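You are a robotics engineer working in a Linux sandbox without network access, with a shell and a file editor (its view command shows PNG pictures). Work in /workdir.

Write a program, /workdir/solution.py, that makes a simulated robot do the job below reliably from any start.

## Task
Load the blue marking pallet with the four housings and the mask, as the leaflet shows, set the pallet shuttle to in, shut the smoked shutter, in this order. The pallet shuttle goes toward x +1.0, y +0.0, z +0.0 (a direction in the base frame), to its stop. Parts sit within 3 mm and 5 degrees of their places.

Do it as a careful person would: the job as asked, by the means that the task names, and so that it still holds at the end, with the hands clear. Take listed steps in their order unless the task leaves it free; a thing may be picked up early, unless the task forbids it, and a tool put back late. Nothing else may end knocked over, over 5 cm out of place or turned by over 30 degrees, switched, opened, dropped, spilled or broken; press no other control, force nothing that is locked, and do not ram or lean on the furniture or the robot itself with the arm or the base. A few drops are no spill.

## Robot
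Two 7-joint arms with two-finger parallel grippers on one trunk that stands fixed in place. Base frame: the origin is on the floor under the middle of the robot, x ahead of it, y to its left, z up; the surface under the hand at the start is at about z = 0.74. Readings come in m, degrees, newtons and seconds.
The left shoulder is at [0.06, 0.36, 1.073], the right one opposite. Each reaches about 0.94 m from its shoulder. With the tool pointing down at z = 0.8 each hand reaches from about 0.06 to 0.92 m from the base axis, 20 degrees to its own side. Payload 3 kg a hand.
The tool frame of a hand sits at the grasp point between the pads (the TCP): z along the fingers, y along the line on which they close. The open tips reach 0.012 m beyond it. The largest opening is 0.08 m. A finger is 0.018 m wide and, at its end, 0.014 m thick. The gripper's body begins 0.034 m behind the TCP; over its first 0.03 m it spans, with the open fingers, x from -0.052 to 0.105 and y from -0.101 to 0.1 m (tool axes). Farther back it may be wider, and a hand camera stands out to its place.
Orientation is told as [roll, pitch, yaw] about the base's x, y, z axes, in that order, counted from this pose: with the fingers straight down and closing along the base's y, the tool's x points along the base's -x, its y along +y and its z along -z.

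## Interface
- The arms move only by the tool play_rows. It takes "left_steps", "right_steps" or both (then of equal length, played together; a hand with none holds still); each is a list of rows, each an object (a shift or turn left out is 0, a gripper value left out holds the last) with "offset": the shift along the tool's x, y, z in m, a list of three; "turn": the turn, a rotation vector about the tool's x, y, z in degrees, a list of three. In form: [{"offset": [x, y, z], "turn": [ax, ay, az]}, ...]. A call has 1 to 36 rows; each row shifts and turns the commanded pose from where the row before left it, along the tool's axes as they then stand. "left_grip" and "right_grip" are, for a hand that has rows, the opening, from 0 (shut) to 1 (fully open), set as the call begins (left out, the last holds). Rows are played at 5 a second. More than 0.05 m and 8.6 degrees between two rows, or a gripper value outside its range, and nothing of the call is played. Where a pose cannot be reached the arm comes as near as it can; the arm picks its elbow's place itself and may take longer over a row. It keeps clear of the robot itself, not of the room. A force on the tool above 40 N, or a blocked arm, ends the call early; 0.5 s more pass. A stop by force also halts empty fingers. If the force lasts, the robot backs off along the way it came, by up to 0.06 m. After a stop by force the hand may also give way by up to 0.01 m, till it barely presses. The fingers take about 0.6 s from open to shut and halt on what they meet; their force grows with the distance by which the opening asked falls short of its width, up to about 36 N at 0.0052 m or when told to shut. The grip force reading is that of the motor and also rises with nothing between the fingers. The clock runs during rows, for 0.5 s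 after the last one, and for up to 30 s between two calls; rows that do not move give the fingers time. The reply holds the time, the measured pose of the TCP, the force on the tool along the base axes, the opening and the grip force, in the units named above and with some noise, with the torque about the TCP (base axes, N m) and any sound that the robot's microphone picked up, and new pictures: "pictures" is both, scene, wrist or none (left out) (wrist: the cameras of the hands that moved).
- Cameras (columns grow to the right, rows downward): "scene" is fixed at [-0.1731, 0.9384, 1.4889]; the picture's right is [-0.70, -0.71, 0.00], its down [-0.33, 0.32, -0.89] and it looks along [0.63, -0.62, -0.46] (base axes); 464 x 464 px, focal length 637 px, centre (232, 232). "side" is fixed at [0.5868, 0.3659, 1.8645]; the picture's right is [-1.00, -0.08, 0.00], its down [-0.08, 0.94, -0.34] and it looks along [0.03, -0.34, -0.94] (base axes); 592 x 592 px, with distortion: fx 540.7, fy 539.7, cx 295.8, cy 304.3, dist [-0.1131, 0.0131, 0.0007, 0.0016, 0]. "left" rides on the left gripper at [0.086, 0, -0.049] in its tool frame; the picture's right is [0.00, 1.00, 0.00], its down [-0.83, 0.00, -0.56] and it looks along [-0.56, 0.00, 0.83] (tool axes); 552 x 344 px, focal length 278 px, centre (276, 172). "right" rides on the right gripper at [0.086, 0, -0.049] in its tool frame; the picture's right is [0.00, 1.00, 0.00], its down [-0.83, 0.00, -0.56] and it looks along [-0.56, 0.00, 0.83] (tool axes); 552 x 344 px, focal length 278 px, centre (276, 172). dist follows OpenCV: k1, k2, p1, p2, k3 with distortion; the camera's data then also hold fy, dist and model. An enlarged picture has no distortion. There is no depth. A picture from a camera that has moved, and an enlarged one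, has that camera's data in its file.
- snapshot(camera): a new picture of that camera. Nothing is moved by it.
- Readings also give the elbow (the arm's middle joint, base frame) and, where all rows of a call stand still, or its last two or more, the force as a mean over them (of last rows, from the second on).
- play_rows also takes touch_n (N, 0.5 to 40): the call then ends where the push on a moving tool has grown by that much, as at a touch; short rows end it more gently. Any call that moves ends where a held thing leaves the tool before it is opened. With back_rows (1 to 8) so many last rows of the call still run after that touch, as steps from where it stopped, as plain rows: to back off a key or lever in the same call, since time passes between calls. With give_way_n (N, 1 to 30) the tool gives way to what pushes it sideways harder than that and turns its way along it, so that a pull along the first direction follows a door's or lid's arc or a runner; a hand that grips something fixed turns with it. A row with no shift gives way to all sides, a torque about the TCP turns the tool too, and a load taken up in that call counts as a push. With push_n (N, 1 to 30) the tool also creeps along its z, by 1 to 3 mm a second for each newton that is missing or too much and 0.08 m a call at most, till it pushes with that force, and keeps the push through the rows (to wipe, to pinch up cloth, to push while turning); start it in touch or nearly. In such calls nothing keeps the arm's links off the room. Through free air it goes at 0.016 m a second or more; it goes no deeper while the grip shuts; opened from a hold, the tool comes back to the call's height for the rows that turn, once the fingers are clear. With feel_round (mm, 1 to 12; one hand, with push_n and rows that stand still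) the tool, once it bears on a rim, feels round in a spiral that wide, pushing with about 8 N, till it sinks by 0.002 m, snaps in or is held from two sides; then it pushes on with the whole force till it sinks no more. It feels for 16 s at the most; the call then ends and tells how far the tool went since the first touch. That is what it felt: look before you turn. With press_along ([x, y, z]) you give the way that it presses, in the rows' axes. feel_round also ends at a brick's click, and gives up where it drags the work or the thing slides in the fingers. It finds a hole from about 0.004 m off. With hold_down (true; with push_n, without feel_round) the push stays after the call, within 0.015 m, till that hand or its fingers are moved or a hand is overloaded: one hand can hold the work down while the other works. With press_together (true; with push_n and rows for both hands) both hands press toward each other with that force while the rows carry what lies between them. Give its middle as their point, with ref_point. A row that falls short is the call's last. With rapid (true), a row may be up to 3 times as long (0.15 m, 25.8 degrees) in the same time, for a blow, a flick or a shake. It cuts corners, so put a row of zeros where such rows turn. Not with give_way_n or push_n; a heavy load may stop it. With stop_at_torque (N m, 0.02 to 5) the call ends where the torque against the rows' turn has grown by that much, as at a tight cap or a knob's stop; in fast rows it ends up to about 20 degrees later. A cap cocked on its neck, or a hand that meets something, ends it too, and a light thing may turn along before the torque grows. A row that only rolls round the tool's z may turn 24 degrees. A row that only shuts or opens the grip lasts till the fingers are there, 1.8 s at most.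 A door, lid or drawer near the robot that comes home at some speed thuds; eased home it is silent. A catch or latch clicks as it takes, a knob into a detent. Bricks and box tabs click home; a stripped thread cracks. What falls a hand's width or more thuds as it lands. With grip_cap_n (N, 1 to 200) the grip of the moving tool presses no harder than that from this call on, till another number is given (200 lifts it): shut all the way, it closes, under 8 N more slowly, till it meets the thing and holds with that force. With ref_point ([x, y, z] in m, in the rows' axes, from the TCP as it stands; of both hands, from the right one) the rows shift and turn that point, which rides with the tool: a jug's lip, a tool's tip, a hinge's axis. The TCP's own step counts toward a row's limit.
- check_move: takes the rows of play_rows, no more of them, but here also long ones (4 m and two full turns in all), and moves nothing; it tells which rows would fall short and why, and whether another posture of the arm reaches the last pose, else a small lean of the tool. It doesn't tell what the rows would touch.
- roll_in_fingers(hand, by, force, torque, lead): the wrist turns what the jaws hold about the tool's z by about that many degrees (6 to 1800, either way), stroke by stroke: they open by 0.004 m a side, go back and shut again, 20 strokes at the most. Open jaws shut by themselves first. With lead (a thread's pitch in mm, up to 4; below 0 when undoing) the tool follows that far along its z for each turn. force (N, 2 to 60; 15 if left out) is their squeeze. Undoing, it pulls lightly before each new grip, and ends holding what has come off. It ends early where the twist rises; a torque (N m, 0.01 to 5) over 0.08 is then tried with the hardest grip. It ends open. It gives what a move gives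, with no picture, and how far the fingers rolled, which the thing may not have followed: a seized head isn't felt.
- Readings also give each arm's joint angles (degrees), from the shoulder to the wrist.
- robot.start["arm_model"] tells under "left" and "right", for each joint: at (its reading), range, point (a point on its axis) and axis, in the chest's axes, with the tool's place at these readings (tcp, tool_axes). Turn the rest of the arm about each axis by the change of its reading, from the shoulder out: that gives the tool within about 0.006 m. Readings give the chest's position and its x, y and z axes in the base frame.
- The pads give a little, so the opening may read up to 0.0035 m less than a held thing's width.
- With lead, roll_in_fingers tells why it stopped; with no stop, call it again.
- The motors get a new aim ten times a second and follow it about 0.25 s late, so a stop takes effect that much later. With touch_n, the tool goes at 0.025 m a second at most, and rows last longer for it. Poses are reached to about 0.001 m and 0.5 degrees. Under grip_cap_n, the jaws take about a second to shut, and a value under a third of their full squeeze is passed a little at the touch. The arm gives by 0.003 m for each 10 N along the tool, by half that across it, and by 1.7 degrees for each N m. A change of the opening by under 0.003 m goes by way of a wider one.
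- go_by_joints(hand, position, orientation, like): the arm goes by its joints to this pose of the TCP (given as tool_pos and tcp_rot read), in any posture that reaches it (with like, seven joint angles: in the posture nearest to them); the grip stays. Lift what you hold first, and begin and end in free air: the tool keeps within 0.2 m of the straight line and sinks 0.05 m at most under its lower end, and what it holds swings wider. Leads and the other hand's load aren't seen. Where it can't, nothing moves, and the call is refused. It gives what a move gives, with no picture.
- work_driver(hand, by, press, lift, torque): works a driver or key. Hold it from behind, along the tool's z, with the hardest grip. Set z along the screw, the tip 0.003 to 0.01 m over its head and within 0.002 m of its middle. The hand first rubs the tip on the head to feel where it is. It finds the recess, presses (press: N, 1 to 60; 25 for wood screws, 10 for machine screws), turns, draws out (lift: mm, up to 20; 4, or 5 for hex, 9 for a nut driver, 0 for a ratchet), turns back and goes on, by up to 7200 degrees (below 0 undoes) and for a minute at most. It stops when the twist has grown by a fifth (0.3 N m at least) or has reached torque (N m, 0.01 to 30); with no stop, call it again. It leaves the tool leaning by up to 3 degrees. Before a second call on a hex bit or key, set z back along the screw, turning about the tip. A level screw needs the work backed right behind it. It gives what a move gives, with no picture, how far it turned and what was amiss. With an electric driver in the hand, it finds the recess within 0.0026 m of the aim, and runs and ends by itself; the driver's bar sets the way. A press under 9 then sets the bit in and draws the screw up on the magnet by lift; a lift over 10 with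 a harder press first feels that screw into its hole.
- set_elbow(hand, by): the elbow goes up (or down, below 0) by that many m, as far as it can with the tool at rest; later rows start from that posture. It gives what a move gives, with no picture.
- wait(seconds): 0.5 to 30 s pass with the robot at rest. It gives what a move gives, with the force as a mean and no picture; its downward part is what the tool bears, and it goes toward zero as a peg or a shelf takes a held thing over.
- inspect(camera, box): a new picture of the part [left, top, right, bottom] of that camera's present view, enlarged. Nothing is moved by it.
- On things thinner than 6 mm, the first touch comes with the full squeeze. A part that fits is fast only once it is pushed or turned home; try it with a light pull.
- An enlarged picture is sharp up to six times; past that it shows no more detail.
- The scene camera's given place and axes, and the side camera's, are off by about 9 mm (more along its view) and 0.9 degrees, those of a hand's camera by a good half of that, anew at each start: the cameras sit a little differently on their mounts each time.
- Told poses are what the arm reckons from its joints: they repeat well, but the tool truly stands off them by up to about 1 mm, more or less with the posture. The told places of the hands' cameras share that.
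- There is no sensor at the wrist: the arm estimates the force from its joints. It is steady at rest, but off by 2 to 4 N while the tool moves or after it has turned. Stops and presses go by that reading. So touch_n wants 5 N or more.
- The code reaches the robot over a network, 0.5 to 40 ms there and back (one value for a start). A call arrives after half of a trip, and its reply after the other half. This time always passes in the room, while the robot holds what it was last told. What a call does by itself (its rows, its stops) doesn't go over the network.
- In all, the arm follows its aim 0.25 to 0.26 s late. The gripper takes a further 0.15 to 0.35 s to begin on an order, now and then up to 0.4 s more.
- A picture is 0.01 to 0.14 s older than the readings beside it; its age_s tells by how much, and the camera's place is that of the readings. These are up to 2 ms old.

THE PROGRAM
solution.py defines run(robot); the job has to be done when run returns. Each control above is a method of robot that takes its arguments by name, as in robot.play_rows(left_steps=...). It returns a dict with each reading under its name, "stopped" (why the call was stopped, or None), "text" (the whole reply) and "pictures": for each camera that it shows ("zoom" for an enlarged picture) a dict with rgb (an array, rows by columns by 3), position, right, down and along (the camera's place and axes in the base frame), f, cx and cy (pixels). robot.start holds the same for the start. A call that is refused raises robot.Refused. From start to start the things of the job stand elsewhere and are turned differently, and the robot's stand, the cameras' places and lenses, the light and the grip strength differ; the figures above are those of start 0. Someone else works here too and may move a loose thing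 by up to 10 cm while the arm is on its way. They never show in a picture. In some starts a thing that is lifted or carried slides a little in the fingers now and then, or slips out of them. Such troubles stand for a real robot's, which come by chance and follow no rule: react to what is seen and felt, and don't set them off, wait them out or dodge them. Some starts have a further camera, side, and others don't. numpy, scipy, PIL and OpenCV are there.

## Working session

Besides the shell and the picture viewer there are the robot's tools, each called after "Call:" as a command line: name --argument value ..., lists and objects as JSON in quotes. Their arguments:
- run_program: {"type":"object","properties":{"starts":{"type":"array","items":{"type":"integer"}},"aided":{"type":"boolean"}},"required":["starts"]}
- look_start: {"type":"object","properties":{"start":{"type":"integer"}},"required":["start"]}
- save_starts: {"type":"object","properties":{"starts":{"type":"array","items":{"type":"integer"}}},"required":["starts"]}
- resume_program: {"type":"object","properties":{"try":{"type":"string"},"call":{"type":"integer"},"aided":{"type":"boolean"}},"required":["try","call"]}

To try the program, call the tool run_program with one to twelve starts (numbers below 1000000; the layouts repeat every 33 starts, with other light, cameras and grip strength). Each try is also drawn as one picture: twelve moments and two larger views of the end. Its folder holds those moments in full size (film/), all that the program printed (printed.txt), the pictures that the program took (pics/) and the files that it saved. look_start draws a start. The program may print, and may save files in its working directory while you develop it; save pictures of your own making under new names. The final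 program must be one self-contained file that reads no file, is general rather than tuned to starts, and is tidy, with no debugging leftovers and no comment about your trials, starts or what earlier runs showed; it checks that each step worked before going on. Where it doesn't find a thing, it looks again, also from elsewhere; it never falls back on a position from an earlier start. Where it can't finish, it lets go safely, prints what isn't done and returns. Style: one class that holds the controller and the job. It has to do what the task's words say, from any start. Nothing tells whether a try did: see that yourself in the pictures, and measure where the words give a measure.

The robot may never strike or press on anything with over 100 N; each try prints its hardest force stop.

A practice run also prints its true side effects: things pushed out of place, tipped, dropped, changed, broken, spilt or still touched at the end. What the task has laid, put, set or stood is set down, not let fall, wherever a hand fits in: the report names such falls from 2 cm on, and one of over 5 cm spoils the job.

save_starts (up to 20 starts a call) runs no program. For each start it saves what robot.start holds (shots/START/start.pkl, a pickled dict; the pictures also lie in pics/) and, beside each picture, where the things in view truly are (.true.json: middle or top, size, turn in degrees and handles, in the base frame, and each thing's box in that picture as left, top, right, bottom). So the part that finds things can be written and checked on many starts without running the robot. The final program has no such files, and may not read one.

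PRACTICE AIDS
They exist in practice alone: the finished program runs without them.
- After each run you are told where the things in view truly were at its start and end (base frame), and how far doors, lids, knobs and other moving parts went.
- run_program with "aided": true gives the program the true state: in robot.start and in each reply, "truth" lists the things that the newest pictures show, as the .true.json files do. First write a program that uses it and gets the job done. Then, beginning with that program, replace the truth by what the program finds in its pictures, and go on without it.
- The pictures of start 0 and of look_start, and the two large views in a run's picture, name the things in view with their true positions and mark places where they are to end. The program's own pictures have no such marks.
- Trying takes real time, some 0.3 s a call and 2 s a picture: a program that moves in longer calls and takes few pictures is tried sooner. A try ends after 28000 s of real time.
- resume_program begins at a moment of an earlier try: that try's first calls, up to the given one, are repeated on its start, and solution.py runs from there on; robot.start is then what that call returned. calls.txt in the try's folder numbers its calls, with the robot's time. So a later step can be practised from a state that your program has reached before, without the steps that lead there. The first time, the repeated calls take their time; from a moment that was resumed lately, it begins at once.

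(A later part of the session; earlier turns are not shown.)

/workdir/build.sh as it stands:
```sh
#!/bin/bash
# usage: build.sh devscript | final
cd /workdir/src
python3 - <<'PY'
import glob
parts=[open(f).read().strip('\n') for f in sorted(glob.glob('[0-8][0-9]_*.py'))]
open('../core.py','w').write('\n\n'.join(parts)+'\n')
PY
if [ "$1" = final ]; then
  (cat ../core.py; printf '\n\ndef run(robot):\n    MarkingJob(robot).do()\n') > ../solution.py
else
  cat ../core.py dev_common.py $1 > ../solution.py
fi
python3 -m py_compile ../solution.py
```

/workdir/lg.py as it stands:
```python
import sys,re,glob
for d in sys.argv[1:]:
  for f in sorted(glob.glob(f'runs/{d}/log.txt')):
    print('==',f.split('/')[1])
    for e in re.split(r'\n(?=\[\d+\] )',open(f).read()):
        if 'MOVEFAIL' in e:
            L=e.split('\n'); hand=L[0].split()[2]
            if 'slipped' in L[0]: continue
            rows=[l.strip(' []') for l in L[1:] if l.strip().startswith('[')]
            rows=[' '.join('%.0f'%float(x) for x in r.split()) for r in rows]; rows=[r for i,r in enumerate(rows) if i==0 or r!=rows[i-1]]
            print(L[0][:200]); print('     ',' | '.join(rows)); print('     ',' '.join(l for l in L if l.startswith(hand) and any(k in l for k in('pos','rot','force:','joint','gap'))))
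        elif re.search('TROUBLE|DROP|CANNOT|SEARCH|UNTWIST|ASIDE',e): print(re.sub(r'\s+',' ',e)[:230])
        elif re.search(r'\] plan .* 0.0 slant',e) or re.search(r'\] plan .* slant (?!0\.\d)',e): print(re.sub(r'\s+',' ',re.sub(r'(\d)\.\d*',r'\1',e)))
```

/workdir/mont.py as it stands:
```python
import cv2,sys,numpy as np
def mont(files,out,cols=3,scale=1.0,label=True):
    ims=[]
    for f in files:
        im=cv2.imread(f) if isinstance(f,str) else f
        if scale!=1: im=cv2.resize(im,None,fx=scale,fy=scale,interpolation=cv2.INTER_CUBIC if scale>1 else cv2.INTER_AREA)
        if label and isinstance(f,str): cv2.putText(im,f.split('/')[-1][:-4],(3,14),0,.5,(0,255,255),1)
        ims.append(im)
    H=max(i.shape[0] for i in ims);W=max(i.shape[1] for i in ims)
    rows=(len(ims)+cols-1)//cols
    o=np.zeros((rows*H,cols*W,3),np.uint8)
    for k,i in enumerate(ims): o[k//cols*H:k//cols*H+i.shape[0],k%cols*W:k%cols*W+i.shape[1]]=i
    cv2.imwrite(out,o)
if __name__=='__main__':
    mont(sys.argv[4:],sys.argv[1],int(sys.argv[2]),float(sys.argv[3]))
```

Call:
run_program --starts '[208,210,204,46,41,49,56,59,106,35,107,125]'

```text
start 208: the program ran to its end; ended at 319 s after 203 calls; force stops 0; side effects: none; picture: runs/040_start208/film.png
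truly, at the start (base frame, m): sensor housing middle [0.714, 0.228, 0.751], turned -4.0 degrees; sensor housing middle [0.601, 0.041, 0.751], turned -94.0 degrees; sensor housing middle [0.792, 0.212, 0.751], turned 150.0 degrees; sensor housing middle [0.725, -0.197, 0.751], turned 13.0 degrees; marking mask middle [0.832, 0.323, 0.751], turned 20.0 degrees; pallet shuttle middle [0.723, -0.01, 0.763], slid to 0.0 (shut 0.0, open 0.195); smoked shutter middle [0.868, -0.01, 0.894], slid to 0.0846 (shut 0.0, open 0.085)
truly, at the end (base frame, m): sensor housing middle [0.93, 0.039, 0.782], turned -89.0 degrees; sensor housing middle [0.93, 0.007, 0.782], turned -90.0 degrees; sensor housing middle [0.931, -0.026, 0.782], turned 90.0 degrees; sensor housing middle [0.931, -0.057, 0.782], turned 91.0 degrees; marking mask middle [0.931, -0.009, 0.804], turned 90.0 degrees; pallet shuttle middle [0.918, -0.01, 0.763], slid to 0.195 (shut 0.0, open 0.195); smoked shutter middle [0.868, -0.01, 0.81], slid to -0.0 (shut 0.0, open 0.085)
truly, parts that move: pallet shuttle slides from 0 (shut) to 195 (open) mm: 0 at the start, 0 to 195 on the way, 195 at the end; smoked shutter slides from 0 (shut) to 85 (open) mm: 84.6 at the start, -0 to 84.6 on the way, -0 at the end
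solution.py:433: RuntimeWarning: invalid value encountered in arccos
  - np.arccos((FOREARM ** 2 + stretch ** 2 - UPPER_ARM ** 2) / (2 * FOREARM * stretch)))
Done: the pallet is loaded, the shuttle is in and the shutter is shut.

start 210: the program ran to its end; ended at 458 s after 284 calls; force stops 0; side effects: none; picture: runs/040_start210/film.png
truly, at the start (base frame, m): sensor housing middle [0.635, 0.27, 0.751], turned 17.0 degrees; sensor housing middle [0.543, -0.15, 0.751], turned -123.0 degrees; sensor housing middle [0.84, 0.237, 0.751], turned 94.0 degrees; sensor housing middle [0.744, -0.152, 0.751], turned -10.0 degrees; marking mask middle [0.659, 0.42, 0.751], turned 150.0 degrees; pallet shuttle middle [0.673, 0.04, 0.763], slid to 0.0 (shut 0.0, open 0.195); smoked shutter middle [0.818, 0.04, 0.894], slid to 0.0846 (shut 0.0, open 0.085); marking pallet middle [0.685, 0.04, 0.785], turned -90.0 degrees; leaflet middle [0.942, -0.314, 0.873], turned -85.0 degrees
truly, at the end (base frame, m): sensor housing middle [0.88, 0.087, 0.782], turned 91.0 degrees; sensor housing middle [0.879, 0.057, 0.782], turned -90.0 degrees; sensor housing middle [0.88, 0.023, 0.782], turned 91.0 degrees; sensor housing middle [0.88, -0.008, 0.782], turned 90.0 degrees; marking mask middle [0.88, 0.039, 0.804], turned 90.0 degrees; pallet shuttle middle [0.868, 0.04, 0.763], slid to 0.195 (shut 0.0, open 0.195); smoked shutter middle [0.818, 0.04, 0.81], slid to -0.0 (shut 0.0, open 0.085)
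truly, parts that move: pallet shuttle slides from 0 (shut) to 195 (open) mm: 0 at the start, 0 to 195 on the way, 195 at the end; smoked shutter slides from 0 (shut) to 85 (open) mm: 84.6 at the start, -0 to 84.6 on the way, -0 at the end
solution.py:433: RuntimeWarning: invalid value encountered in arccos
  - np.arccos((FOREARM ** 2 + stretch ** 2 - UPPER_ARM ** 2) / (2 * FOREARM * stretch)))
Done: the pallet is loaded, the shuttle is in and the shutter is shut.

start 204: the program ran to its end; ended at 356 s after 226 calls; force stops 0; side effects: none; picture: runs/040_start204/film.png
truly, at the start (base frame, m): sensor housing middle [0.639, 0.282, 0.751], turned -43.0 degrees; sensor housing middle [0.475, -0.052, 0.751], turned 23.0 degrees; sensor housing middle [0.489, 0.074, 0.751], turned 135.0 degrees; sensor housing middle [0.606, -0.223, 0.751], turned -158.0 degrees; marking mask middle [0.711, 0.177, 0.751], turned -172.0 degrees; pallet shuttle middle [0.623, -0.01, 0.763], slid to 0.0 (shut 0.0, open 0.195); smoked shutter middle [0.768, -0.01, 0.894], slid to 0.0846 (shut 0.0, open 0.085); marking pallet middle [0.635, -0.01, 0.785], turned -90.0 degrees
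truly, at the end (base frame, m): sensor housing middle [0.829, 0.039, 0.782], turned -90.0 degrees; sensor housing middle [0.83, 0.008, 0.782], turned -89.0 degrees; sensor housing middle [0.83, -0.027, 0.782], turned 90.0 degrees; sensor housing middle [0.83, -0.057, 0.782], turned -90.0 degrees; marking mask middle [0.83, -0.01, 0.804], turned -89.0 degrees; pallet shuttle middle [0.818, -0.01, 0.763], slid to 0.195 (shut 0.0, open 0.195); smoked shutter middle [0.768, -0.01, 0.81], slid to -0.0 (shut 0.0, open 0.085)
truly, parts that move: pallet shuttle slides from 0 (shut) to 195 (open) mm: 0 at the start, 0 to 195 on the way, 195 at the end; smoked shutter slides from 0 (shut) to 85 (open) mm: 84.6 at the start, -0 to 84.6 on the way, -0 at the end
solution.py:433: RuntimeWarning: invalid value encountered in arccos
  - np.arccos((FOREARM ** 2 + stretch ** 2 - UPPER_ARM ** 2) / (2 * FOREARM * stretch)))
Done: the pallet is loaded, the shuttle is in and the shutter is shut.

start 46: the program ran to its end; ended at 323 s after 206 calls; force stops 0; side effects: none; picture: runs/040_start46/film.png
truly, at the start (base frame, m): sensor housing middle [0.694, 0.157, 0.751], turned 62.0 degrees; sensor housing middle [0.614, -0.256, 0.751], turned 48.0 degrees; sensor housing middle [0.541, 0.154, 0.751], turned 90.0 degrees; sensor housing middle [0.688, -0.232, 0.751], turned -112.0 degrees; marking mask middle [0.608, 0.391, 0.751], turned 173.0 degrees; pallet shuttle middle [0.673, -0.01, 0.763], slid to 0.0 (shut 0.0, open 0.195); smoked shutter middle [0.818, -0.01, 0.894], slid to 0.0846 (shut 0.0, open 0.085); marking pallet middle [0.685, -0.01, 0.785], turned -90.0 degrees
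truly, at the end (base frame, m): sensor housing middle [0.88, 0.038, 0.782], turned 90.0 degrees; sensor housing middle [0.88, 0.008, 0.782], turned 90.0 degrees; sensor housing middle [0.88, -0.027, 0.782], turned 90.0 degrees; sensor housing middle [0.881, -0.057, 0.782], turned -90.0 degrees; marking mask middle [0.881, -0.009, 0.804], turned -90.0 degrees; pallet shuttle middle [0.868, -0.01, 0.763], slid to 0.195 (shut 0.0, open 0.195); smoked shutter middle [0.818, -0.01, 0.81], slid to -0.0 (shut 0.0, open 0.085)
truly, parts that move: pallet shuttle slides from 0 (shut) to 195 (open) mm: 0 at the start, 0 to 195 on the way, 195 at the end; smoked shutter slides from 0 (shut) to 85 (open) mm: 84.6 at the start, -0 to 84.6 on the way, -0 at the end
solution.py:433: RuntimeWarning: invalid value encountered in arccos
  - np.arccos((FOREARM ** 2 + stretch ** 2 - UPPER_ARM ** 2) / (2 * FOREARM * stretch)))
Done: the pallet is loaded, the shuttle is in and the shutter is shut.

start 41: the program ran to its end; ended at 328 s after 213 calls; force stops 0; side effects: none; picture: runs/040_start41/film.png
truly, at the start (base frame, m): sensor housing middle [0.58, 0.164, 0.751], turned 152.0 degrees; sensor housing middle [0.718, 0.217, 0.751], turned 97.0 degrees; sensor housing middle [0.599, 0.311, 0.751], turned 27.0 degrees; sensor housing middle [0.608, -0.177, 0.751], turned -154.0 degrees; marking mask middle [0.862, 0.386, 0.751], turned 149.0 degrees; pallet shuttle middle [0.723, 0.04, 0.763], slid to 0.0 (shut 0.0, open 0.195); smoked shutter middle [0.868, 0.04, 0.894], slid to 0.0846 (shut 0.0, open 0.085); marking pallet middle [0.735, 0.04, 0.785], turned -90.0 degrees
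truly, at the end (base frame, m): sensor housing middle [0.93, 0.088, 0.782], turned 90.0 degrees; sensor housing middle [0.93, 0.058, 0.782], turned 90.0 degrees; sensor housing middle [0.93, 0.024, 0.782], turned 90.0 degrees; sensor housing middle [0.93, -0.007, 0.782], turned -90.0 degrees; marking mask middle [0.93, 0.041, 0.804], turned 90.0 degrees; pallet shuttle middle [0.918, 0.04, 0.763], slid to 0.195 (shut 0.0, open 0.195); smoked shutter middle [0.868, 0.04, 0.81], slid to -0.0 (shut 0.0, open 0.085)
truly, parts that move: pallet shuttle slides from 0 (shut) to 195 (open) mm: 0 at the start, 0 to 195 on the way, 195 at the end; smoked shutter slides from 0 (shut) to 85 (open) mm: 84.6 at the start, -0 to 84.6 on the way, -0 at the end
solution.py:433: RuntimeWarning: invalid value encountered in arccos
  - np.arccos((FOREARM ** 2 + stretch ** 2 - UPPER_ARM ** 2) / (2 * FOREARM * stretch)))
Done: the pallet is loaded, the shuttle is in and the shutter is shut.

start 49: the program ran to its end; ended at 527 s after 321 calls; force stops 1, the hardest at 40 N; side effects: none; picture: runs/040_start49/film.png
truly, at the start (base frame, m): sensor housing middle [0.544, 0.174, 0.751], turned -162.0 degrees; sensor housing middle [0.385, -0.21, 0.751], turned 101.0 degrees; sensor housing middle [0.352, 0.185, 0.751], turned 107.0 degrees; sensor housing middle [0.428, -0.303, 0.751], turned -1.0 degrees; marking mask middle [0.666, 0.266, 0.751], turned 21.0 degrees; pallet shuttle middle [0.423, -0.01, 0.763], slid to 0.0 (shut 0.0, open 0.195); smoked shutter middle [0.568, -0.01, 0.894], slid to 0.0846 (shut 0.0, open 0.085); leaflet middle [0.687, -0.369, 0.873], turned -86.0 degrees; marking pallet middle [0.435, -0.01, 0.785], turned -90.0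 degrees
truly, at the end (base frame, m): sensor housing middle [0.554, 0.038, 0.782], turned -90.0 degrees; sensor housing middle [0.553, 0.007, 0.782], turned 90.0 degrees; sensor housing middle [0.554, -0.027, 0.782], turned 90.0 degrees; sensor housing middle [0.554, -0.058, 0.782], turned -90.0 degrees; marking mask middle [0.553, -0.01, 0.804], turned 90.0 degrees; pallet shuttle middle [0.541, -0.01, 0.763], slid to 0.118 (shut 0.0, open 0.195); smoked shutter middle [0.568, -0.01, 0.894], slid to 0.0846 (shut 0.0, open 0.085)
truly, parts that move: pallet shuttle slides from 0 (shut) to 195 (open) mm: 0 at the start, 0 to 118 on the way, 118 at the end; smoked shutter slides from 0 (shut) to 85 (open) mm: 84.6 at the start, 84.6 to 84.6 on the way, 84.6 at the end
solution.py:433: RuntimeWarning: invalid value encountered in arccos
  - np.arccos((FOREARM ** 2 + stretch ** 2 - UPPER_ARM ** 2) / (2 * FOREARM * stretch)))
Not done: set the shuttle to in, shut the shutter.

start 56: the program ran to its end; ended at 386 s after 243 calls; force stops 0; side effects: none; picture: runs/040_start56/film.png
truly, at the start (base frame, m): sensor housing middle [0.823, 0.396, 0.751], turned -123.0 degrees; sensor housing middle [0.827, -0.165, 0.751], turned -29.0 degrees; sensor housing middle [0.774, 0.248, 0.751], turned -142.0 degrees; sensor housing middle [0.743, -0.158, 0.751], turned -156.0 degrees; marking mask middle [0.686, 0.26, 0.751], turned 87.0 degrees; pallet shuttle middle [0.773, 0.04, 0.763], slid to 0.0 (shut 0.0, open 0.195); smoked shutter middle [0.918, 0.04, 0.894], slid to 0.0846 (shut 0.0, open 0.085)
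truly, at the end (base frame, m): sensor housing middle [0.98, 0.088, 0.782], turned 90.0 degrees; sensor housing middle [0.98, 0.057, 0.782], turned -90.0 degrees; sensor housing middle [0.98, 0.024, 0.782], turned -90.0 degrees; sensor housing middle [0.98, -0.007, 0.782], turned -90.0 degrees; marking mask middle [0.98, 0.041, 0.804], turned 90.0 degrees; pallet shuttle middle [0.968, 0.04, 0.763], slid to 0.195 (shut 0.0, open 0.195); smoked shutter middle [0.918, 0.04, 0.81], slid to -0.0 (shut 0.0, open 0.085)
truly, parts that move: pallet shuttle slides from 0 (shut) to 195 (open) mm: 0 at the start, 0 to 195 on the way, 195 at the end; smoked shutter slides from 0 (shut) to 85 (open) mm: 84.6 at the start, -0 to 84.6 on the way, -0 at the end
solution.py:433: RuntimeWarning: invalid value encountered in arccos
  - np.arccos((FOREARM ** 2 + stretch ** 2 - UPPER_ARM ** 2) / (2 * FOREARM * stretch)))
Done: the pallet is loaded, the shuttle is in and the shutter is shut.

start 59: the program ran to its end; ended at 461 s after 282 calls; force stops 0; side effects: none; picture: runs/040_start59/film.png
truly, at the start (base frame, m): sensor housing middle [0.59, 0.197, 0.751], turned 78.0 degrees; sensor housing middle [0.617, -0.393, 0.751], turned 127.0 degrees; sensor housing middle [0.679, 0.249, 0.751], turned -48.0 degrees; sensor housing middle [0.661, -0.245, 0.751], turned -2.0 degrees; marking mask middle [0.869, 0.259, 0.751], turned 132.0 degrees; pallet shuttle middle [0.623, -0.01, 0.763], slid to 0.0 (shut 0.0, open 0.195); smoked shutter middle [0.768, -0.01, 0.894], slid to 0.0846 (shut 0.0, open 0.085); marking pallet middle [0.635, -0.01, 0.785], turned -90.0 degrees
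truly, at the end (base frame, m): sensor housing middle [0.831, 0.037, 0.782], turned 90.0 degrees; sensor housing middle [0.831, 0.006, 0.782], turned 90.0 degrees; sensor housing middle [0.831, -0.027, 0.782], turned -90.0 degrees; sensor housing middle [0.831, -0.058, 0.782], turned -90.0 degrees; marking mask middle [0.831, -0.011, 0.804], turned 90.0 degrees; pallet shuttle middle [0.818, -0.01, 0.763], slid to 0.195 (shut 0.0, open 0.195); smoked shutter middle [0.768, -0.01, 0.81], slid to -0.0 (shut 0.0, open 0.085)
truly, parts that move: pallet shuttle slides from 0 (shut) to 195 (open) mm: 0 at the start, 0 to 195 on the way, 195 at the end; smoked shutter slides from 0 (shut) to 85 (open) mm: 84.6 at the start, -0 to 84.7 on the way, -0 at the end
solution.py:433: RuntimeWarning: invalid value encountered in arccos
  - np.arccos((FOREARM ** 2 + stretch ** 2 - UPPER_ARM ** 2) / (2 * FOREARM * stretch)))
Done: the pallet is loaded, the shuttle is in and the shutter is shut.

start 106: the program ran to its end; ended at 482 s after 300 calls; force stops 0; side effects: none; picture: runs/040_start106/film.png
truly, at the start (base frame, m): sensor housing middle [0.577, 0.351, 0.751], turned -54.0 degrees; sensor housing middle [0.481, -0.026, 0.751], turned 127.0 degrees; sensor housing middle [0.493, 0.225, 0.751], turned -145.0 degrees; sensor housing middle [0.618, -0.093, 0.751], turned 81.0 degrees; marking mask middle [0.767, 0.317, 0.751], turned -21.0 degrees; pallet shuttle middle [0.623, 0.09, 0.763], slid to 0.0 (shut 0.0, open 0.195); smoked shutter middle [0.768, 0.09, 0.894], slid to 0.0846 (shut 0.0, open 0.085); marking pallet middle [0.635, 0.09, 0.785], turned -90.0 degrees
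truly, at the end (base frame, m): sensor housing middle [0.831, 0.139, 0.782], turned -90.0 degrees; sensor housing middle [0.831, 0.108, 0.782], turned 90.0 degrees; sensor housing middle [0.831, 0.074, 0.782], turned -90.0 degrees; sensor housing middle [0.831, 0.043, 0.782], turned 90.0 degrees; marking mask middle [0.83, 0.091, 0.804], turned -90.0 degrees; pallet shuttle middle [0.818, 0.09, 0.763], slid to 0.195 (shut 0.0, open 0.195); smoked shutter middle [0.768, 0.09, 0.81], slid to -0.0 (shut 0.0, open 0.085)
truly, parts that move: pallet shuttle slides from 0 (shut) to 195 (open) mm: 0 at the start, 0 to 195 on the way, 195 at the end; smoked shutter slides from 0 (shut) to 85 (open) mm: 84.6 at the start, -0 to 84.6 on the way, -0 at the end
solution.py:433: RuntimeWarning: invalid value encountered in arccos
  - np.arccos((FOREARM ** 2 + stretch ** 2 - UPPER_ARM ** 2) / (2 * FOREARM * stretch)))
Done: the pallet is loaded, the shuttle is in and the shutter is shut.

start 35: the program ran to its end; ended at 526 s after 323 calls; force stops 0; side effects: none; picture: runs/040_start35/film.png
truly, at the start (base frame, m): sensor housing middle [0.348, 0.22, 0.751], turned 111.0 degrees; sensor housing middle [0.436, -0.233, 0.751], turned 135.0 degrees; sensor housing middle [0.559, 0.395, 0.751], turned 165.0 degrees; sensor housing middle [0.46, -0.168, 0.751], turned 65.0 degrees; marking mask middle [0.651, 0.256, 0.751], turned -26.0 degrees; pallet shuttle middle [0.473, 0.04, 0.763], slid to 0.0 (shut 0.0, open 0.195); smoked shutter middle [0.618, 0.04, 0.894], slid to 0.0846 (shut 0.0, open 0.085); leaflet middle [0.833, -0.318, 0.873], turned -91.0 degrees; marking pallet middle [0.485, 0.04, 0.785], turned -90.0 degrees
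truly, at the end (base frame, m): sensor housing middle [0.681, 0.088, 0.782], turned 90.0 degrees; sensor housing middle [0.681, 0.057, 0.782], turned 90.0 degrees; sensor housing middle [0.681, 0.023, 0.782], turned 90.0 degrees; sensor housing middle [0.681, -0.009, 0.782], turned 90.0 degrees; marking mask middle [0.681, 0.039, 0.804], turned 90.0 degrees; pallet shuttle middle [0.668, 0.04, 0.763], slid to 0.195 (shut 0.0, open 0.195); smoked shutter middle [0.618, 0.04, 0.81], slid to -0.0 (shut 0.0, open 0.085)
truly, parts that move: pallet shuttle slides from 0 (shut) to 195 (open) mm: 0 at the start, 0 to 195 on the way, 195 at the end; smoked shutter slides from 0 (shut) to 85 (open) mm: 84.6 at the start, -0 to 84.6 on the way, -0 at the end
solution.py:433: RuntimeWarning: invalid value encountered in arccos
  - np.arccos((FOREARM ** 2 + stretch ** 2 - UPPER_ARM ** 2) / (2 * FOREARM * stretch)))
Done: the pallet is loaded, the shuttle is in and the shutter is shut.

start 107: the program ran to its end; ended at 371 s after 250 calls; force stops 0; side effects: none; picture: runs/040_start107/film.png
truly, at the start (base frame, m): sensor housing middle [0.58, 0.164, 0.751], turned 152.0 degrees; sensor housing middle [0.718, 0.217, 0.751], turned 97.0 degrees; sensor housing middle [0.599, 0.311, 0.751], turned 27.0 degrees; sensor housing middle [0.608, -0.177, 0.751], turned -154.0 degrees; marking mask middle [0.862, 0.386, 0.751], turned 149.0 degrees; pallet shuttle middle [0.723, 0.04, 0.763], slid to 0.0 (shut 0.0, open 0.195); smoked shutter middle [0.868, 0.04, 0.894], slid to 0.0846 (shut 0.0, open 0.085); marking pallet middle [0.735, 0.04, 0.785], turned -90.0 degrees
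truly, at the end (base frame, m): sensor housing middle [0.931, 0.089, 0.782], turned 90.0 degrees; sensor housing middle [0.931, 0.058, 0.782], turned 90.0 degrees; sensor housing middle [0.931, 0.024, 0.782], turned 90.0 degrees; sensor housing middle [0.931, -0.007, 0.782], turned -90.0 degrees; marking mask middle [0.931, 0.041, 0.804], turned 90.0 degrees; pallet shuttle middle [0.918, 0.04, 0.763], slid to 0.195 (shut 0.0, open 0.195); smoked shutter middle [0.868, 0.04, 0.81], slid to -0.0 (shut 0.0, open 0.085)
truly, parts that move: pallet shuttle slides from 0 (shut) to 195 (open) mm: 0 at the start, 0 to 195 on the way, 195 at the end; smoked shutter slides from 0 (shut) to 85 (open) mm: 84.6 at the start, -0 to 84.6 on the way, -0 at the end
solution.py:433: RuntimeWarning: invalid value encountered in arccos
  - np.arccos((FOREARM ** 2 + stretch ** 2 - UPPER_ARM ** 2) / (2 * FOREARM * stretch)))
Done: the pallet is loaded, the shuttle is in and the shutter is shut.

start 125: the program ran to its end; ended at 588 s after 373 calls; force stops 0; side effects: none; picture: runs/040_start125/film.png
truly, at the start (base frame, m): sensor housing middle [0.59, 0.197, 0.751], turned 78.0 degrees; sensor housing middle [0.617, -0.393, 0.751], turned 127.0 degrees; sensor housing middle [0.679, 0.249, 0.751], turned -48.0 degrees; sensor housing middle [0.661, -0.245, 0.751], turned -2.0 degrees; marking mask middle [0.869, 0.259, 0.751], turned 132.0 degrees; pallet shuttle middle [0.623, -0.01, 0.763], slid to 0.0 (shut 0.0, open 0.195); smoked shutter middle [0.768, -0.01, 0.894], slid to 0.0846 (shut 0.0, open 0.085); marking pallet middle [0.635, -0.01, 0.785], turned -90.0 degrees; leaflet middle [0.953, -0.369, 0.873], turned -92.0 degrees
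truly, at the end (base frame, m): sensor housing middle [0.831, 0.038, 0.782], turned 90.0 degrees; sensor housing middle [0.831, 0.007, 0.782], turned 90.0 degrees; sensor housing middle [0.831, -0.026, 0.782], turned -90.0 degrees; sensor housing middle [0.831, -0.057, 0.782], turned -90.0 degrees; marking mask middle [0.831, -0.009, 0.804], turned -90.0 degrees; pallet shuttle middle [0.818, -0.01, 0.763], slid to 0.195 (shut 0.0, open 0.195); smoked shutter middle [0.768, -0.01, 0.81], slid to -0.0 (shut 0.0, open 0.085)
truly, parts that move: pallet shuttle slides from 0 (shut) to 195 (open) mm: 0 at the start, 0 to 195 on the way, 195 at the end; smoked shutter slides from 0 (shut) to 85 (open) mm: 84.6 at the start, -0 to 84.6 on the way, -0 at the end
solution.py:433: RuntimeWarning: invalid value encountered in arccos
  - np.arccos((FOREARM ** 2 + stretch ** 2 - UPPER_ARM ** 2) / (2 * FOREARM * stretch)))
Done: the pallet is loaded, the shuttle is in and the shutter is shut.
```

```bash
cd /workdir && ./build.sh final; python lg.py '040_*' | cut -c1-170
```

```text
== 040_start106
[87] TROUBLE the red housing slipped out of the fingers.
[145] SEARCH red housing guess [592.43 218.29 751.01] found [595.32 209.03 759.92] mark 0.65 [41, 42, 43, 44, 45]
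[145] SEARCH tilt 0.76
[290] TROUBLE the gold housing slipped out of the fingers.
[322] SEARCH gold housing guess [603.7 -59.17 751.03] found [603.31 -60.03 751.53] mark 0.66 [60, 61, 62, 63, 64]
[322] SEARCH tilt 2.24
[333] plan gold housing right [603 -59 765 81 7 0] [635 44 796 89 10 -0 ] 0 slant 2 0
== 040_start107
[310] TROUBLE the shuttle has not come to its stop.
[326] TROUBLE the shuttle has not come to its stop.
== 040_start125
[125] TROUBLE the silver housing slipped out of the fingers.
[171] SEARCH silver housing guess [ 616.04 -390.43 751.02] found [ 616.43 -390.24 750.68] mark 0.59 [41, 42, 43, 44, 45]
[171] SEARCH tilt 2.73
[171] plan silver housing right [ 616 -389 763 124 2 0] [634 7 794 89 -0 0 ] 0 slant 2 0
[191] TROUBLE the silver housing slipped out of the fingers.
[245] SEARCH silver housing guess [ 634.48 -407.83 750.99] found [ 633.3 -408.68 751.25] mark 0.53 [65, 66, 67, 68, 69]
[245] SEARCH tilt 89.0
[245] plan silver housing right [ 633 -409 766 130 -9 0] [490 76 765 90 45 0 ] 0 slant 89 35
[306] SEARCH silver housing guess [490.04 65. 755.89] found [490.66 73.8 750.6 ] mark 0.61 [71, 72, 73, 74, 75]
[306] SEARCH tilt 1.52
[306] plan silver housing left [490 73 763 -90 1 1] [634 7 794 -90 0 -0 ] 0 slant 1 0
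[320] TROUBLE the silver housing is not where it was seen.
[348] SEARCH silver housing guess [479.22 149.12 751.02] found [480.61 148.79 751.58] mark 0.64 [82, 83, 84, 85, 86]
[348] SEARCH tilt 1.36
[358] plan silver housing left [480 149 764 -98 -1 0] [634 7 794 -90 0 -0 ] 0 slant 1 0
[463] plan mask left [869 259 760 -48 -10 0 ] [634 180 760 0 -10 0 ] 0 slant 0 0
== 040_start204
== 040_start208
== 040_start210
[220] TROUBLE the gold housing slipped out of the fingers.
[266] SEARCH gold housing guess [ 744.07 -151.5 751.01] found [ 744.83 -150.55 750.84] mark 0.69 [47, 48, 49, 50, 51]
[266] SEARCH tilt 1.01
[266] plan gold housing right [ 742 -150 765 -9 -20 0 ] [684 -10 796 90 -20 0 ] 0 slant 1 0
[328] TROUBLE the mask slipped out of the fingers.
[356] SEARCH mask guess [667.66 283.74 740.06] found [667.39 283.58 740.4 ] mark 0.59 [58, 59, 60, 61, 62]
[356] SEARCH tilt 0.33
== 040_start35
[85] TROUBLE the red housing slipped out of the fingers.
[148] SEARCH red housing guess [412.96 143.45 761.47] found [411.36 146.25 762.38] mark 0.64 [43, 44, 45, 46, 47]
[148] SEARCH tilt 90.17
[148] plan red housing left [410 146 778 -49 -15 0] [338 -34 768 0 -20 0 ] 0 slant 90 90
[208] SEARCH red housing guess [340.02 -34.97 752. ] found [340.35 -34.5 751.4 ] mark 0.69 [49, 50, 51, 52, 53]
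[208] SEARCH tilt 90.54
[208] plan red housing right [340 -35 766 90 -10 -0] [340 126 765 90 45 0 ] 0 slant 90 35
[265] SEARCH red housing guess [340.02 115.03 755.89] found [339.49 124.05 750.47] mark 0.71 [55, 56, 57, 58, 59]
[265] SEARCH tilt 1.2
[265] plan red housing left [339 124 764 -90 -9 0] [485 88 795 -90 -10 0 ] 0 slant 1 0
[484] UNTWIST left [127.8, 45.5, -89.9, 147.9, -54.6, -9.1, 110.7]
[493] UNTWISTED left [-9.1, -41.3, -15.9, 147.6, -10.6, 73.0, -18.1] None
== 040_start41
== 040_start46
[223] TROUBLE the mask is not where it was seen.
== 040_start49
[68] plan red housing left [542 176 766 -72 -20 0 ] [288 65 766 0 -20 0 ] 0 slant 0 0
[150] TROUBLE the silver housing slipped out of the fingers.
[186] SEARCH silver housing guess [ 395.73 -205.84 751.02] found [ 395.74 -206.04 751.42] mark 0.65 [39, 40, 41, 42, 43]
[186] SEARCH tilt 0.74
[354] CANNOT right [[300.85 -9.45 827.22 0. -25. 0. ] [300.85 -9.45 787.22 0. -25. 0. ] [495.53 -9.45 787.22 0. -25. 0. ]]
[354] CANNOT left [[300.85 -9.45 827.22 0. -25. 0. ] [300.85 -9.45 787.22 0. -25. 0. ] [495.53 -9.45 787.22 0. -25. 0. ]]
[386] TROUBLE the shuttle has not come to its stop.
[386] UNTWIST right [139.1, 38.0, -92.1, 148.7, -61.1, 2.5, 118.2]
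[394] UNTWISTED right [-9.1, -41.5, -15.9, 147.8, -10.7, 72.7, -17.9] None
[412] TROUBLE the shuttle has not come to its stop.
[412] UNTWIST right [139.4, 39.9, -92.1, 149.4, -56.5, 0.8, 115.0]
[421] UNTWISTED right [-8.9, -41.4, -15.9, 147.6, -10.9, 73.0, -17.6] None
[438] TROUBLE the shuttle has not come to its stop.
[438] UNTWIST right [139.4, 40.1, -91.8, 149.0, -58.4, 1.3, 116.9]
[447] UNTWISTED right [-8.9, -41.4, -16.0, 147.7, -11.1, 72.9, -18.0] None
[465] TROUBLE the shuttle has not come to its stop.
[465] UNTWIST right [139.2, 40.1, -92.0, 149.4, -56.7, 0.5, 115.0]
[473] UNTWISTED right [-9.1, -41.5, -15.7, 147.8, -11.0, 72.7, -17.9] None
[491] TROUBLE the shuttle has not come to its stop.
[491] UNTWIST right [139.2, 39.1, -91.9, 148.9, -58.2, 1.9, 115.7]
[499] UNTWISTED right [-8.9, -41.3, -15.9, 147.6, -10.9, 73.0, -18.0] None
[517] TROUBLE the shuttle has not come to its stop.
[517] UNTWIST right [138.9, 38.2, -91.8, 148.7, -58.2, 2.3, 115.6]
[526] UNTWISTED right [-9.0, -41.5, -16.0, 147.7, -10.9, 72.8, -17.8] None
== 040_start56
[137] plan silver housing right [ 826 -165 764 150 10 0 ] [639 115 764 90 10 0 ] 0 slant 0 0
[203] plan black housing left [775 248 763 -52 -0 0 ] [639 115 763 -90 -0 0 ] 0 slant 0 0
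== 040_start59
[212] TROUBLE the gold housing slipped out of the fingers.
[241] SEARCH gold housing guess [ 663.32 -245.51 751.01] found [ 664.27 -244.87 750.37] mark 0.69 [38, 39, 40, 41, 42]
[241] SEARCH tilt 1.07
[251] plan gold housing right [ 664 -245 764 100 -10 -1] [635 -59 795 90 -10 0 ] 0 slant 1 0
[258] TROUBLE the gold housing is not where it was seen.
[283] SEARCH gold housing guess [ 728.71 -289.12 751.01] found [ 729.54 -288.51 750.34] mark 0.65 [48, 49, 50, 51, 52]
[283] SEARCH tilt 0.91
[333] plan mask left [869 260 760 -47 -10 0 ] [633 179 760 0 -10 0 ] 0 slant 0 0
```

```bash
cd /workdir && awk '/^\[35[0-9]\]/{f=1} f' runs/040_start49/log.txt | grep -v ' fit ' | cut -c1-250 | head -24; echo ======; awk '/^\[2[89][0-9]\]/{f=1} f' runs/040_start107/log.txt | grep -v ' fit ' | cut -c1-250 | head -24; echo =====;  for r in runs/*_start49 runs/*_start16 runs/*_start3 runs/*_start36; do echo $r; grep -h 'CANNOT\|has not come' $r/log.txt 2>/dev/null | cut -c1-100| head -3; done; grep -l 'has not come' runs/*/log.txt runs/*/printed.txt
```

```text
[353]       j left [ 360.  520. 1120.    0.   -0.    0.] [5.2, -45.0, -27.4, 147.3, -19.5, 75.3, -9.5]
[354] CANNOT right [[300.85  -9.45 827.22   0.   -25.     0.  ]
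 [300.85  -9.45 787.22   0.   -25.     0.  ]
 [495.53  -9.45 787.22   0.   -25.     0.  ]]
[354] CANNOT left [[300.85  -9.45 827.22   0.   -25.     0.  ]
 [300.85  -9.45 787.22   0.   -25.     0.  ]
 [495.53  -9.45 787.22   0.   -25.     0.  ]]
[359]       j right [300.85  -9.45 827.22   0.   -20.     0.  ] [33.5, 10.8, 19.2, 149.8, -69.7, 20.6, 118.2]
[386]       j right [415.53  -9.45 940.22   0.   -50.     0.  ] [139.1, 38.0, -92.1, 148.7, -61.1, 2.5, 118.2]
[386]    slider seen shuttle [195.   0.   0.] [195.   0.   0.] 0.23
[386] TROUBLE the shuttle has not come to its stop.
[386] UNTWIST right [139.1, 38.0, -92.1, 148.7, -61.1, 2.5, 118.2]
[390]       j right [ 620. -360. 1140.    0.   -0.    0.] [128.9, 0.8, -129.2, 108.9, 0.8, 71.1, -0.8]
[394] UNTWISTED right [-9.1, -41.5, -15.9, 147.8, -10.7, 72.7, -17.9] None
[399]       j right [495.53  -9.45 827.22   0.   -25.     0.  ] [7.6, 27.9, 29.8, 128.1, -80.2, 26.8, 105.9]
[412]       j right [415.53  -9.45 940.22   0.   -50.     0.  ] [139.4, 39.9, -92.1, 149.4, -56.5, 0.8, 115.0]
[412]    slider seen shuttle [194.77   0.     0.  ] [194.77   0.     0.  ] 0.39
[412] TROUBLE the shuttle has not come to its stop.
[412] UNTWIST right [139.4, 39.9, -92.1, 149.4, -56.5, 0.8, 115.0]
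[416]       j right [ 620. -360. 1140.    0.   -0.    0.] [128.1, 0.4, -128.1, 108.5, 0.2, 71.6, -0.4]
[421] UNTWISTED right [-8.9, -41.4, -15.9, 147.6, -10.9, 73.0, -17.6] None
[425]       j right [495.3   -9.45 827.22   0.   -25.     0.  ] [7.2, 27.6, 30.0, 128.4, -81.3, 26.7, 106.5]
[438]       j right [415.53  -9.45 940.22   0.   -50.     0.  ] [139.4, 40.1, -91.8, 149.0, -58.4, 1.3, 116.9]
[438]    slider seen shuttle [194.97   0.     0.  ] [194.97   0.     0.  ] 0.33
======
[285]       j left [601.73  40.57 827.     0.   -25.     0.  ] [59.8, 35.2, -27.7, 123.4, -1.6, 4.7, 41.0]
[304]       touch left [796.2  40.2 787.5] goal [805.14  40.57 787.  ] [0.4, -0.8, 2.7] [35.1, 61.0, -14.3, 75.5, 0.6, 22.6, 30.1] stopped in row 9 (left hand): the force on the tool changed by as much as was asked; the commanded pose now lies on the
[310]       j left [715.14  40.57 940.     0.   -50.     0.  ] [72.1, 45.4, -50.2, 113.2, -4.6, -6.8, 49.1]
[310]    slider seen shuttle [195.   0.   0.] [190.6   0.    0. ] 0.53
[310] TROUBLE the shuttle has not come to its stop.
[311]       j left [790.75  40.57 827.     0.   -25.     0.  ] [35.1, 55.0, -13.7, 80.3, -2.1, 23.4, 31.2]
[321]       touch left [790.4  40.1 787.6] goal [805.14  40.57 787.  ] [0.8, 1.0, -0.2] [34.3, 59.8, -13.0, 77.5, -1.9, 21.6, 31.2] stopped in row 5 (left hand): the force on the tool changed by as much as was asked; the commanded pose now lies on th
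[326]       j left [715.14  40.57 940.     0.   -50.     0.  ] [71.3, 44.9, -49.8, 112.9, -7.7, -6.4, 51.5]
[326]    slider seen shuttle [195.   0.   0.] [190.26   0.     0.  ] 0.53
[326] TROUBLE the shuttle has not come to its stop.
[328]       j left [790.4   40.57 827.     0.   -25.     0.  ] [34.1, 54.6, -12.6, 80.6, -4.2, 23.1, 32.3]
[338]       touch left [790.8  40.2 787.5] goal [805.14  40.57 787.  ] [0.3, -0.2, -0.9] [33.6, 59.7, -12.2, 77.4, -4.0, 21.6, 32.8] stopped in row 5 (left hand): the force on the tool changed by as much as was asked; the commanded pose now lies on t
[343]       j left [715.14  40.57 940.     0.   -50.     0.  ] [72.0, 45.3, -51.0, 113.0, -10.3, -6.7, 54.7]
[343]    slider seen shuttle [195.   0.   0.] [195.   0.   0.] 0.42
[345]       j left [842.14  40.57 963.     0.   -50.     0.  ] [46.0, 52.0, -32.1, 82.1, -10.3, 6.6, 44.8]
[359]       touch left [842.9  40.4 838.2] goal [842.14  40.57 828.  ] [-1.2, 0.1, 1.1] [45.8, 67.9, -34.6, 75.5, -7.2, -0.2, 50.5] stopped in row 10 (left hand): the force on the tool changed by as much as was asked; the commanded pose now lies on t
[365]       j left [715.14  40.57 940.     0.   -50.     0.  ] [71.7, 45.1, -50.1, 113.1, -7.3, -6.8, 51.4]
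[365]    slider seen shutter [  0.   0. -85.] [  0.    0.  -86.8] 0.69
[370]       j left [ 360.  520. 1120.    0.   -0.    0.] [112.3, 48.8, -148.3, 147.4, 23.9, 77.9, -50.6]
[371] end 11.64
=====
runs/018_start49
[853] CANNOT right [[300.84  -9.64 826.95   0.   -25.     0.  ]
runs/040_start49
[354] CANNOT right [[300.85  -9.45 827.22   0.   -25.     0.  ]
[354] CANNOT left [[300.85  -9.45 827.22   0.   -25.     0.  ]
[386] TROUBLE the shuttle has not come to its stop.
runs/008_start16
runs/028_start16
[638] CANNOT right [[300.48  -9.75 826.84   0.   -25.     0.  ]
[638] CANNOT left [[300.48  -9.75 826.84   0.   -25.     0.  ]
runs/008_start3
runs/011_start3
runs/012_start3
runs/027_start3
[1369] CANNOT right [[300.48  -9.9  826.87   0.   -25.     0.  ]
[1369] CANNOT left [[300.48  -9.9  826.87   0.   -25.     0.  ]
runs/028_start3
[662] CANNOT right [[300.4  -10.05 826.71   0.   -25.     0.  ]
runs/*_start36
runs/016_start14/log.txt
runs/040_start107/log.txt
runs/040_start49/log.txt
runs/013_start43/printed.txt
```

```bash
cd /workdir && awk '$2>353 && $2<413 {printf "%s:%s:%s  ", $1,$2,$4}' runs/040_start49/calls.txt; echo; grep -h 'slider seen shuttle' runs/0[234]*/log.txt | awk '{print $NF}' | sort -n | tr '\n' ' '; echo; grep -h 'slider seen shutter' runs/0[234]*/log.txt | awk '{print $NF}' | sort -n | tr '\n' ' '; echo; sed -n 75,205p src/30_vision.py; python - <<'E'
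import glob
from mont import mont
z=sorted(glob.glob('runs/040_start49/pics/*_zoom.png')); z2=sorted(glob.glob('runs/040_start107/pics/*_zoom.png'))
mont([z[-6],z[-5],z2[-4],z2[-1]],'v/a.png',2,1)
E
```

```text
230:353.1:play_rows  231:354.3:set_elbow  232:354.3:check_move  233:354.3:check_move  234:354.3:check_move  235:359.3:play_rows  236:360.8:play_rows  237:361.8:wait  238:364.3:play_rows  239:365.2:play_rows  240:366.3:wait  241:374.0:play_rows  242:375.1:play_rows  243:378.0:play_rows  244:379.6:play_rows  245:380.6:wait  246:383.9:play_rows  247:386.0:play_rows  248:386.0:inspect  249:386.1:check_move  250:389.7:play_rows  251:394.4:go_by_joints  252:398.7:play_rows  253:399.8:set_elbow  254:400.9:play_rows  255:401.9:wait  256:404.5:play_rows  257:406.0:play_rows  258:407.0:wait  259:408.5:play_rows  260:409.5:wait  261:412.2:play_rows  262:412.2:inspect  263:412.3:check_move  
0.2 0.21 0.23 0.33 0.33 0.39 0.42 0.49 0.5 0.51 0.52 0.53 0.53 0.53 0.55 0.57 0.58 0.58 0.59 0.59 0.61 0.61 0.61 0.63 0.67 0.67 0.69 0.7 0.7 0.7 0.72 0.72 0.72 0.72 0.73 0.74 0.74 0.75 0.76 0.77 0.77 0.78 0.78 0.79 0.8 0.81 0.82 0.82 0.83 0.83 0.83 0.83 0.84 0.84 0.84 0.87 0.88 0.89 0.89 0.89 0.9 0.9 
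0.55 0.56 0.59 0.61 0.62 0.63 0.63 0.63 0.64 0.65 0.65 0.66 0.67 0.67 0.67 0.67 0.68 0.68 0.68 0.68 0.68 0.69 0.69 0.69 0.7 0.7 0.7 0.71 0.72 0.72 0.73 0.75 0.75 0.75 0.75 0.75 0.75 0.76 0.76 0.77 0.77 0.77 0.79 0.79 0.79 0.79 0.8 0.8 0.8 0.8 0.81 0.81 0.81 0.82 
    def edge_match(self, field, pixels, normals):
        """From -1 to 1, how well the picture's edges at these pixels agree with these normals."""
        xx, xy, yy = np.moveaxis(self.sample(field, pixels), 2, 0)
        across = xx * normals[..., 0] ** 2 + 2 * xy * normals[..., 0] * normals[..., 1] + yy * normals[..., 1] ** 2
        strength, stray = np.sqrt(np.maximum(across, 0)), np.sqrt(np.maximum(xx + yy - across, 0))
        return (strength - stray) / (strength + stray + 1)

    def scan(self, view, thing, pose, ranges, others, axes=np.eye(3)):
        """The pose on a grid about the given one whose edges fall best on those in the picture.

        ranges: how far to search along the three axes (m) and about them (degrees).
        """
        pixel = norm(pose[:3, 3] - view.camera[:3, 3]) / view.f
        step = max(1.5 * pixel, 0.7 * MM, max(ranges[:3]) / 10)
        radius = norm(thing.edges[:, 0] - thing.edges[:, 0].mean(0), axis=1).max()
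        steps = [step] * 3 + [min(np.degrees(1.5 * step / radius), 8)] * 3
        grids = [np.linspace(-span, span, 2 * int(np.ceil(span / size)) + 1) for span, size in zip(ranges, steps)]
        shifts = np.array(list(itertools.product(*grids[:3]))) @ axes.T
        field = self.edge_field(view, 0.45 * step / pixel)
        best, best_score = pose, -np.inf
        for angles in itertools.product(*grids[3:]):
            turned = self.nudged(pose, np.array([0, 0, 0, *np.radians(angles)]), axes)
            edges = self.visible_edges(view, thing, turned, others)
            if len(edges) < 10:
                continue
            points, _, normals = self.image_edges(view, edges[::1 + len(edges) // 120], turned)
            scores = self.edge_match(field, self.project(view, points + shifts[:, None]), normals).mean(1)
            if scores.max() > best_score:
                best, best_score = self.pose(shifts[scores.argmax()]) @ turned, scores.max()
        return best

    def nearest_edges(self, view, pixels, normals, reach):
        """How far along each normal the picture's edge lies, and how strong it is."""
        offsets = np.arange(-reach - 1, reach + 1.01, 0.5)
        line = pixels[:, None] + normals[:, None] * offsets[:, None]
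        along = normals[:, None, ::-1] * [1, -1]
        profile = np.mean([self.sample(view.image, line + k * along) for k in (-2, -1, 0, 1, 2)], axis=0)
        slope = norm(profile[:, 2:] - profile[:, :-2], axis=2)
        peaks = (slope[:, 1:-1] >= slope[:, :-2]) & (slope[:, 1:-1] >= slope[:, 2:])
        offsets = offsets[2:-2]
        best = (peaks * slope[:, 1:-1] * np.exp(-(offsets / reach) ** 2)).argmax(1)
        index = np.arange(len(best))
        before, peak, after = (slope[index, best + k] for k in range(3))
        fraction = np.clip((before - after) / np.minimum(before - 2 * peak + after, -1e-6), -1, 1)
        return offsets[best] + 0.25 * fraction, peak * peaks[index, best]

    def fit(self, view, thing, pose, spread, others, axes=np.eye(3)):
        """Draw a thing's edges onto those in the picture.

        spread: how far the pose may be off along the three axes (m) and about them (degrees).
        Gives the pose and the share of the visible edges that the picture bears out.
        """
        spread = np.array([*spread[:3], *np.radians(spread[3:])])
        pixel = norm(pose[:3, 3] - view.camera[:3, 3]) / view.f
        change, now, support = np.zeros(6), pose, 0.0
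        for reach in np.maximum(np.round(np.array([1.6, 1.0, 0.6, 0.4, 0.4, 0.4]) * MM / pixel), [4, 3, 3, 2, 2, 2]):
            edges = self.visible_edges(view, thing, now, others)
            edges = edges[self.inside(view, self.project(view, self.apply(now, edges[:, 0])), reach + 2)]
            if len(edges) < 15:
                return pose, 0.0
            points, pixels, normals = self.image_edges(view, edges, now)
            offsets, strength = self.nearest_edges(view, pixels, normals, reach)
            slopes = np.column_stack([((self.project(view, points + 1e-5 * axis) - pixels) * normals).sum(1) / 1e-5
                                      for axis in np.eye(3)])
            jacobian = np.hstack([slopes @ axes, np.cross(points - now[:3, 3], slopes) @ axes]) * spread
            trust = strength ** 2 / (strength ** 2 + 16) / 4
            step, errors = np.zeros(6), offsets
            for scale in (reach, reach / 2, reach / 3, reach / 4):
                weights = trust / (1 + (errors / scale) ** 2) ** 2
                step = np.linalg.solve(jacobian.T * weights @ jacobian + np.eye(6),
                                       jacobian.T @ (weights * offsets) - change)
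                errors = offsets - jacobian @ step
            change += step
            now = self.nudged(pose, change * spread, axes)
            support = np.mean((np.abs(errors) < max(0.8, 0.3 * MM / pixel)) & (strength > 2))
        return now, support

    def track(self, view, thing, pose, spread, ranges, others, axes=np.eye(3)):
        """Fit a thing where it is expected, or anywhere within the ranges if the picture clearly says so."""
        near, near_support = self.fit(view, thing, pose, spread, others, axes)
        far = self.scan(view, thing, pose, ranges, others, axes)
        far, far_support = self.fit(view, thing, far, np.maximum(spread, np.array(ranges) / 2), others, axes)
        return (far, far_support) if far_support > near_support + 0.1 else (near, near_support)

    def uncovered(self, view, boxes):
        """A picture that is 0 where these boxes appear, and 1 elsewhere."""
        free = np.ones(view.image.shape[:2], np.uint8)
        for box in boxes:
            corners = self.project(view, self.apply(box, CORNERS))
            cv2.fillConvexPoly(free, cv2.convexHull(np.clip(corners, -9999, 9999).astype(np.int32)), 0)
        return free

    @staticmethod
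    def colours(image, seen):
        """Where each colour is in what is seen of an image; brightness counts from that of the green mat."""
        red, green, blue = np.moveaxis(image, 2, 0) + 4
        mat = green[seen & (green > 1.8 * red) & (green > blue)]
        brightness = green / (np.median(mat) if mat.size else 110)
        plain = (green < 1.3 * red) & (red < 1.35 * blue) & (blue < 1.35 * red)
        colours = {"blue": (blue > 1.7 * red + 6) & (blue > 1.35 * green + 8),
                   "green": (green > 1.3 * red) & (green > 0.9 * blue) & (brightness > 0.2),
                   "red": red > 2 * green,
                   "gold": (red > 0.95 * green) & (green > 1.5 * blue),
                   "silver": plain & (brightness > 0.7),
                   "black": (plain & (brightness < 0.6)) | ((brightness < 0.2) & (red < 1.5 * green)),
                   "grey": plain & (brightness > 0.3),
                   "white": plain & (brightness > 1.0)}
        return {name: seen & where for name, where in colours.items()}

    def plan_view(self, view, z, hiding=NO_BOXES):
        """The picture laid onto a level plane: its points, what of it is seen, and where each colour is."""
        x, y = np.meshgrid(np.arange(0.1, 1.2, PLAN_STEP), np.arange(-0.6, 0.65, PLAN_STEP), indexing="ij")
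        points = np.dstack([x, y, np.full_like(x, z)])
        pixels = self.project(view, points)
        seen = self.inside(view, pixels) & (self.sample(self.uncovered(view, [*view.fingers, *hiding]), pixels) > 0)
        return points, seen, self.colours(self.sample(view.image, pixels), seen)

    def patches(self, plan, thing):
        """Level poses of the patches that have a thing's colour and about its outline, likeliest first."""
        points, _, colours = plan
        mask = cv2.morphologyEx(colours[thing.colour].astype(np.uint8), cv2.MORPH_OPEN, np.ones((3, 3)))
        mask = cv2.morphologyEx(mask, cv2.MORPH_CLOSE, np.ones((3, 3)))
        found = []
        for contour in cv2.findContours(mask, cv2.RETR_EXTERNAL, cv2.CHAIN_APPROX_SIMPLE)[0]:
            corners = cv2.boxPoints(cv2.minAreaRect(contour))[:, ::-1] * PLAN_STEP + points[0, 0, :2]
            sides = sorted(np.diff(corners[:3], axis=0), key=norm, reverse=thing.outline[0] > thing.outline[1])
            misfit = np.abs(norm(sides, axis=1) + PLAN_STEP - thing.outline)
            if (misfit < 10 * MM + 0.15 * np.array(thing.outline)).all():
                yaw = np.degrees(np.arctan2(sides[0][1], sides[0][0]))
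                found.append((misfit.sum(), self.pose([*corners.mean(0), points[0, 0, 2]], self.turn(z=yaw))))
        return [pose for _, pose in sorted(found, key=lambda patch: patch[0])]
```

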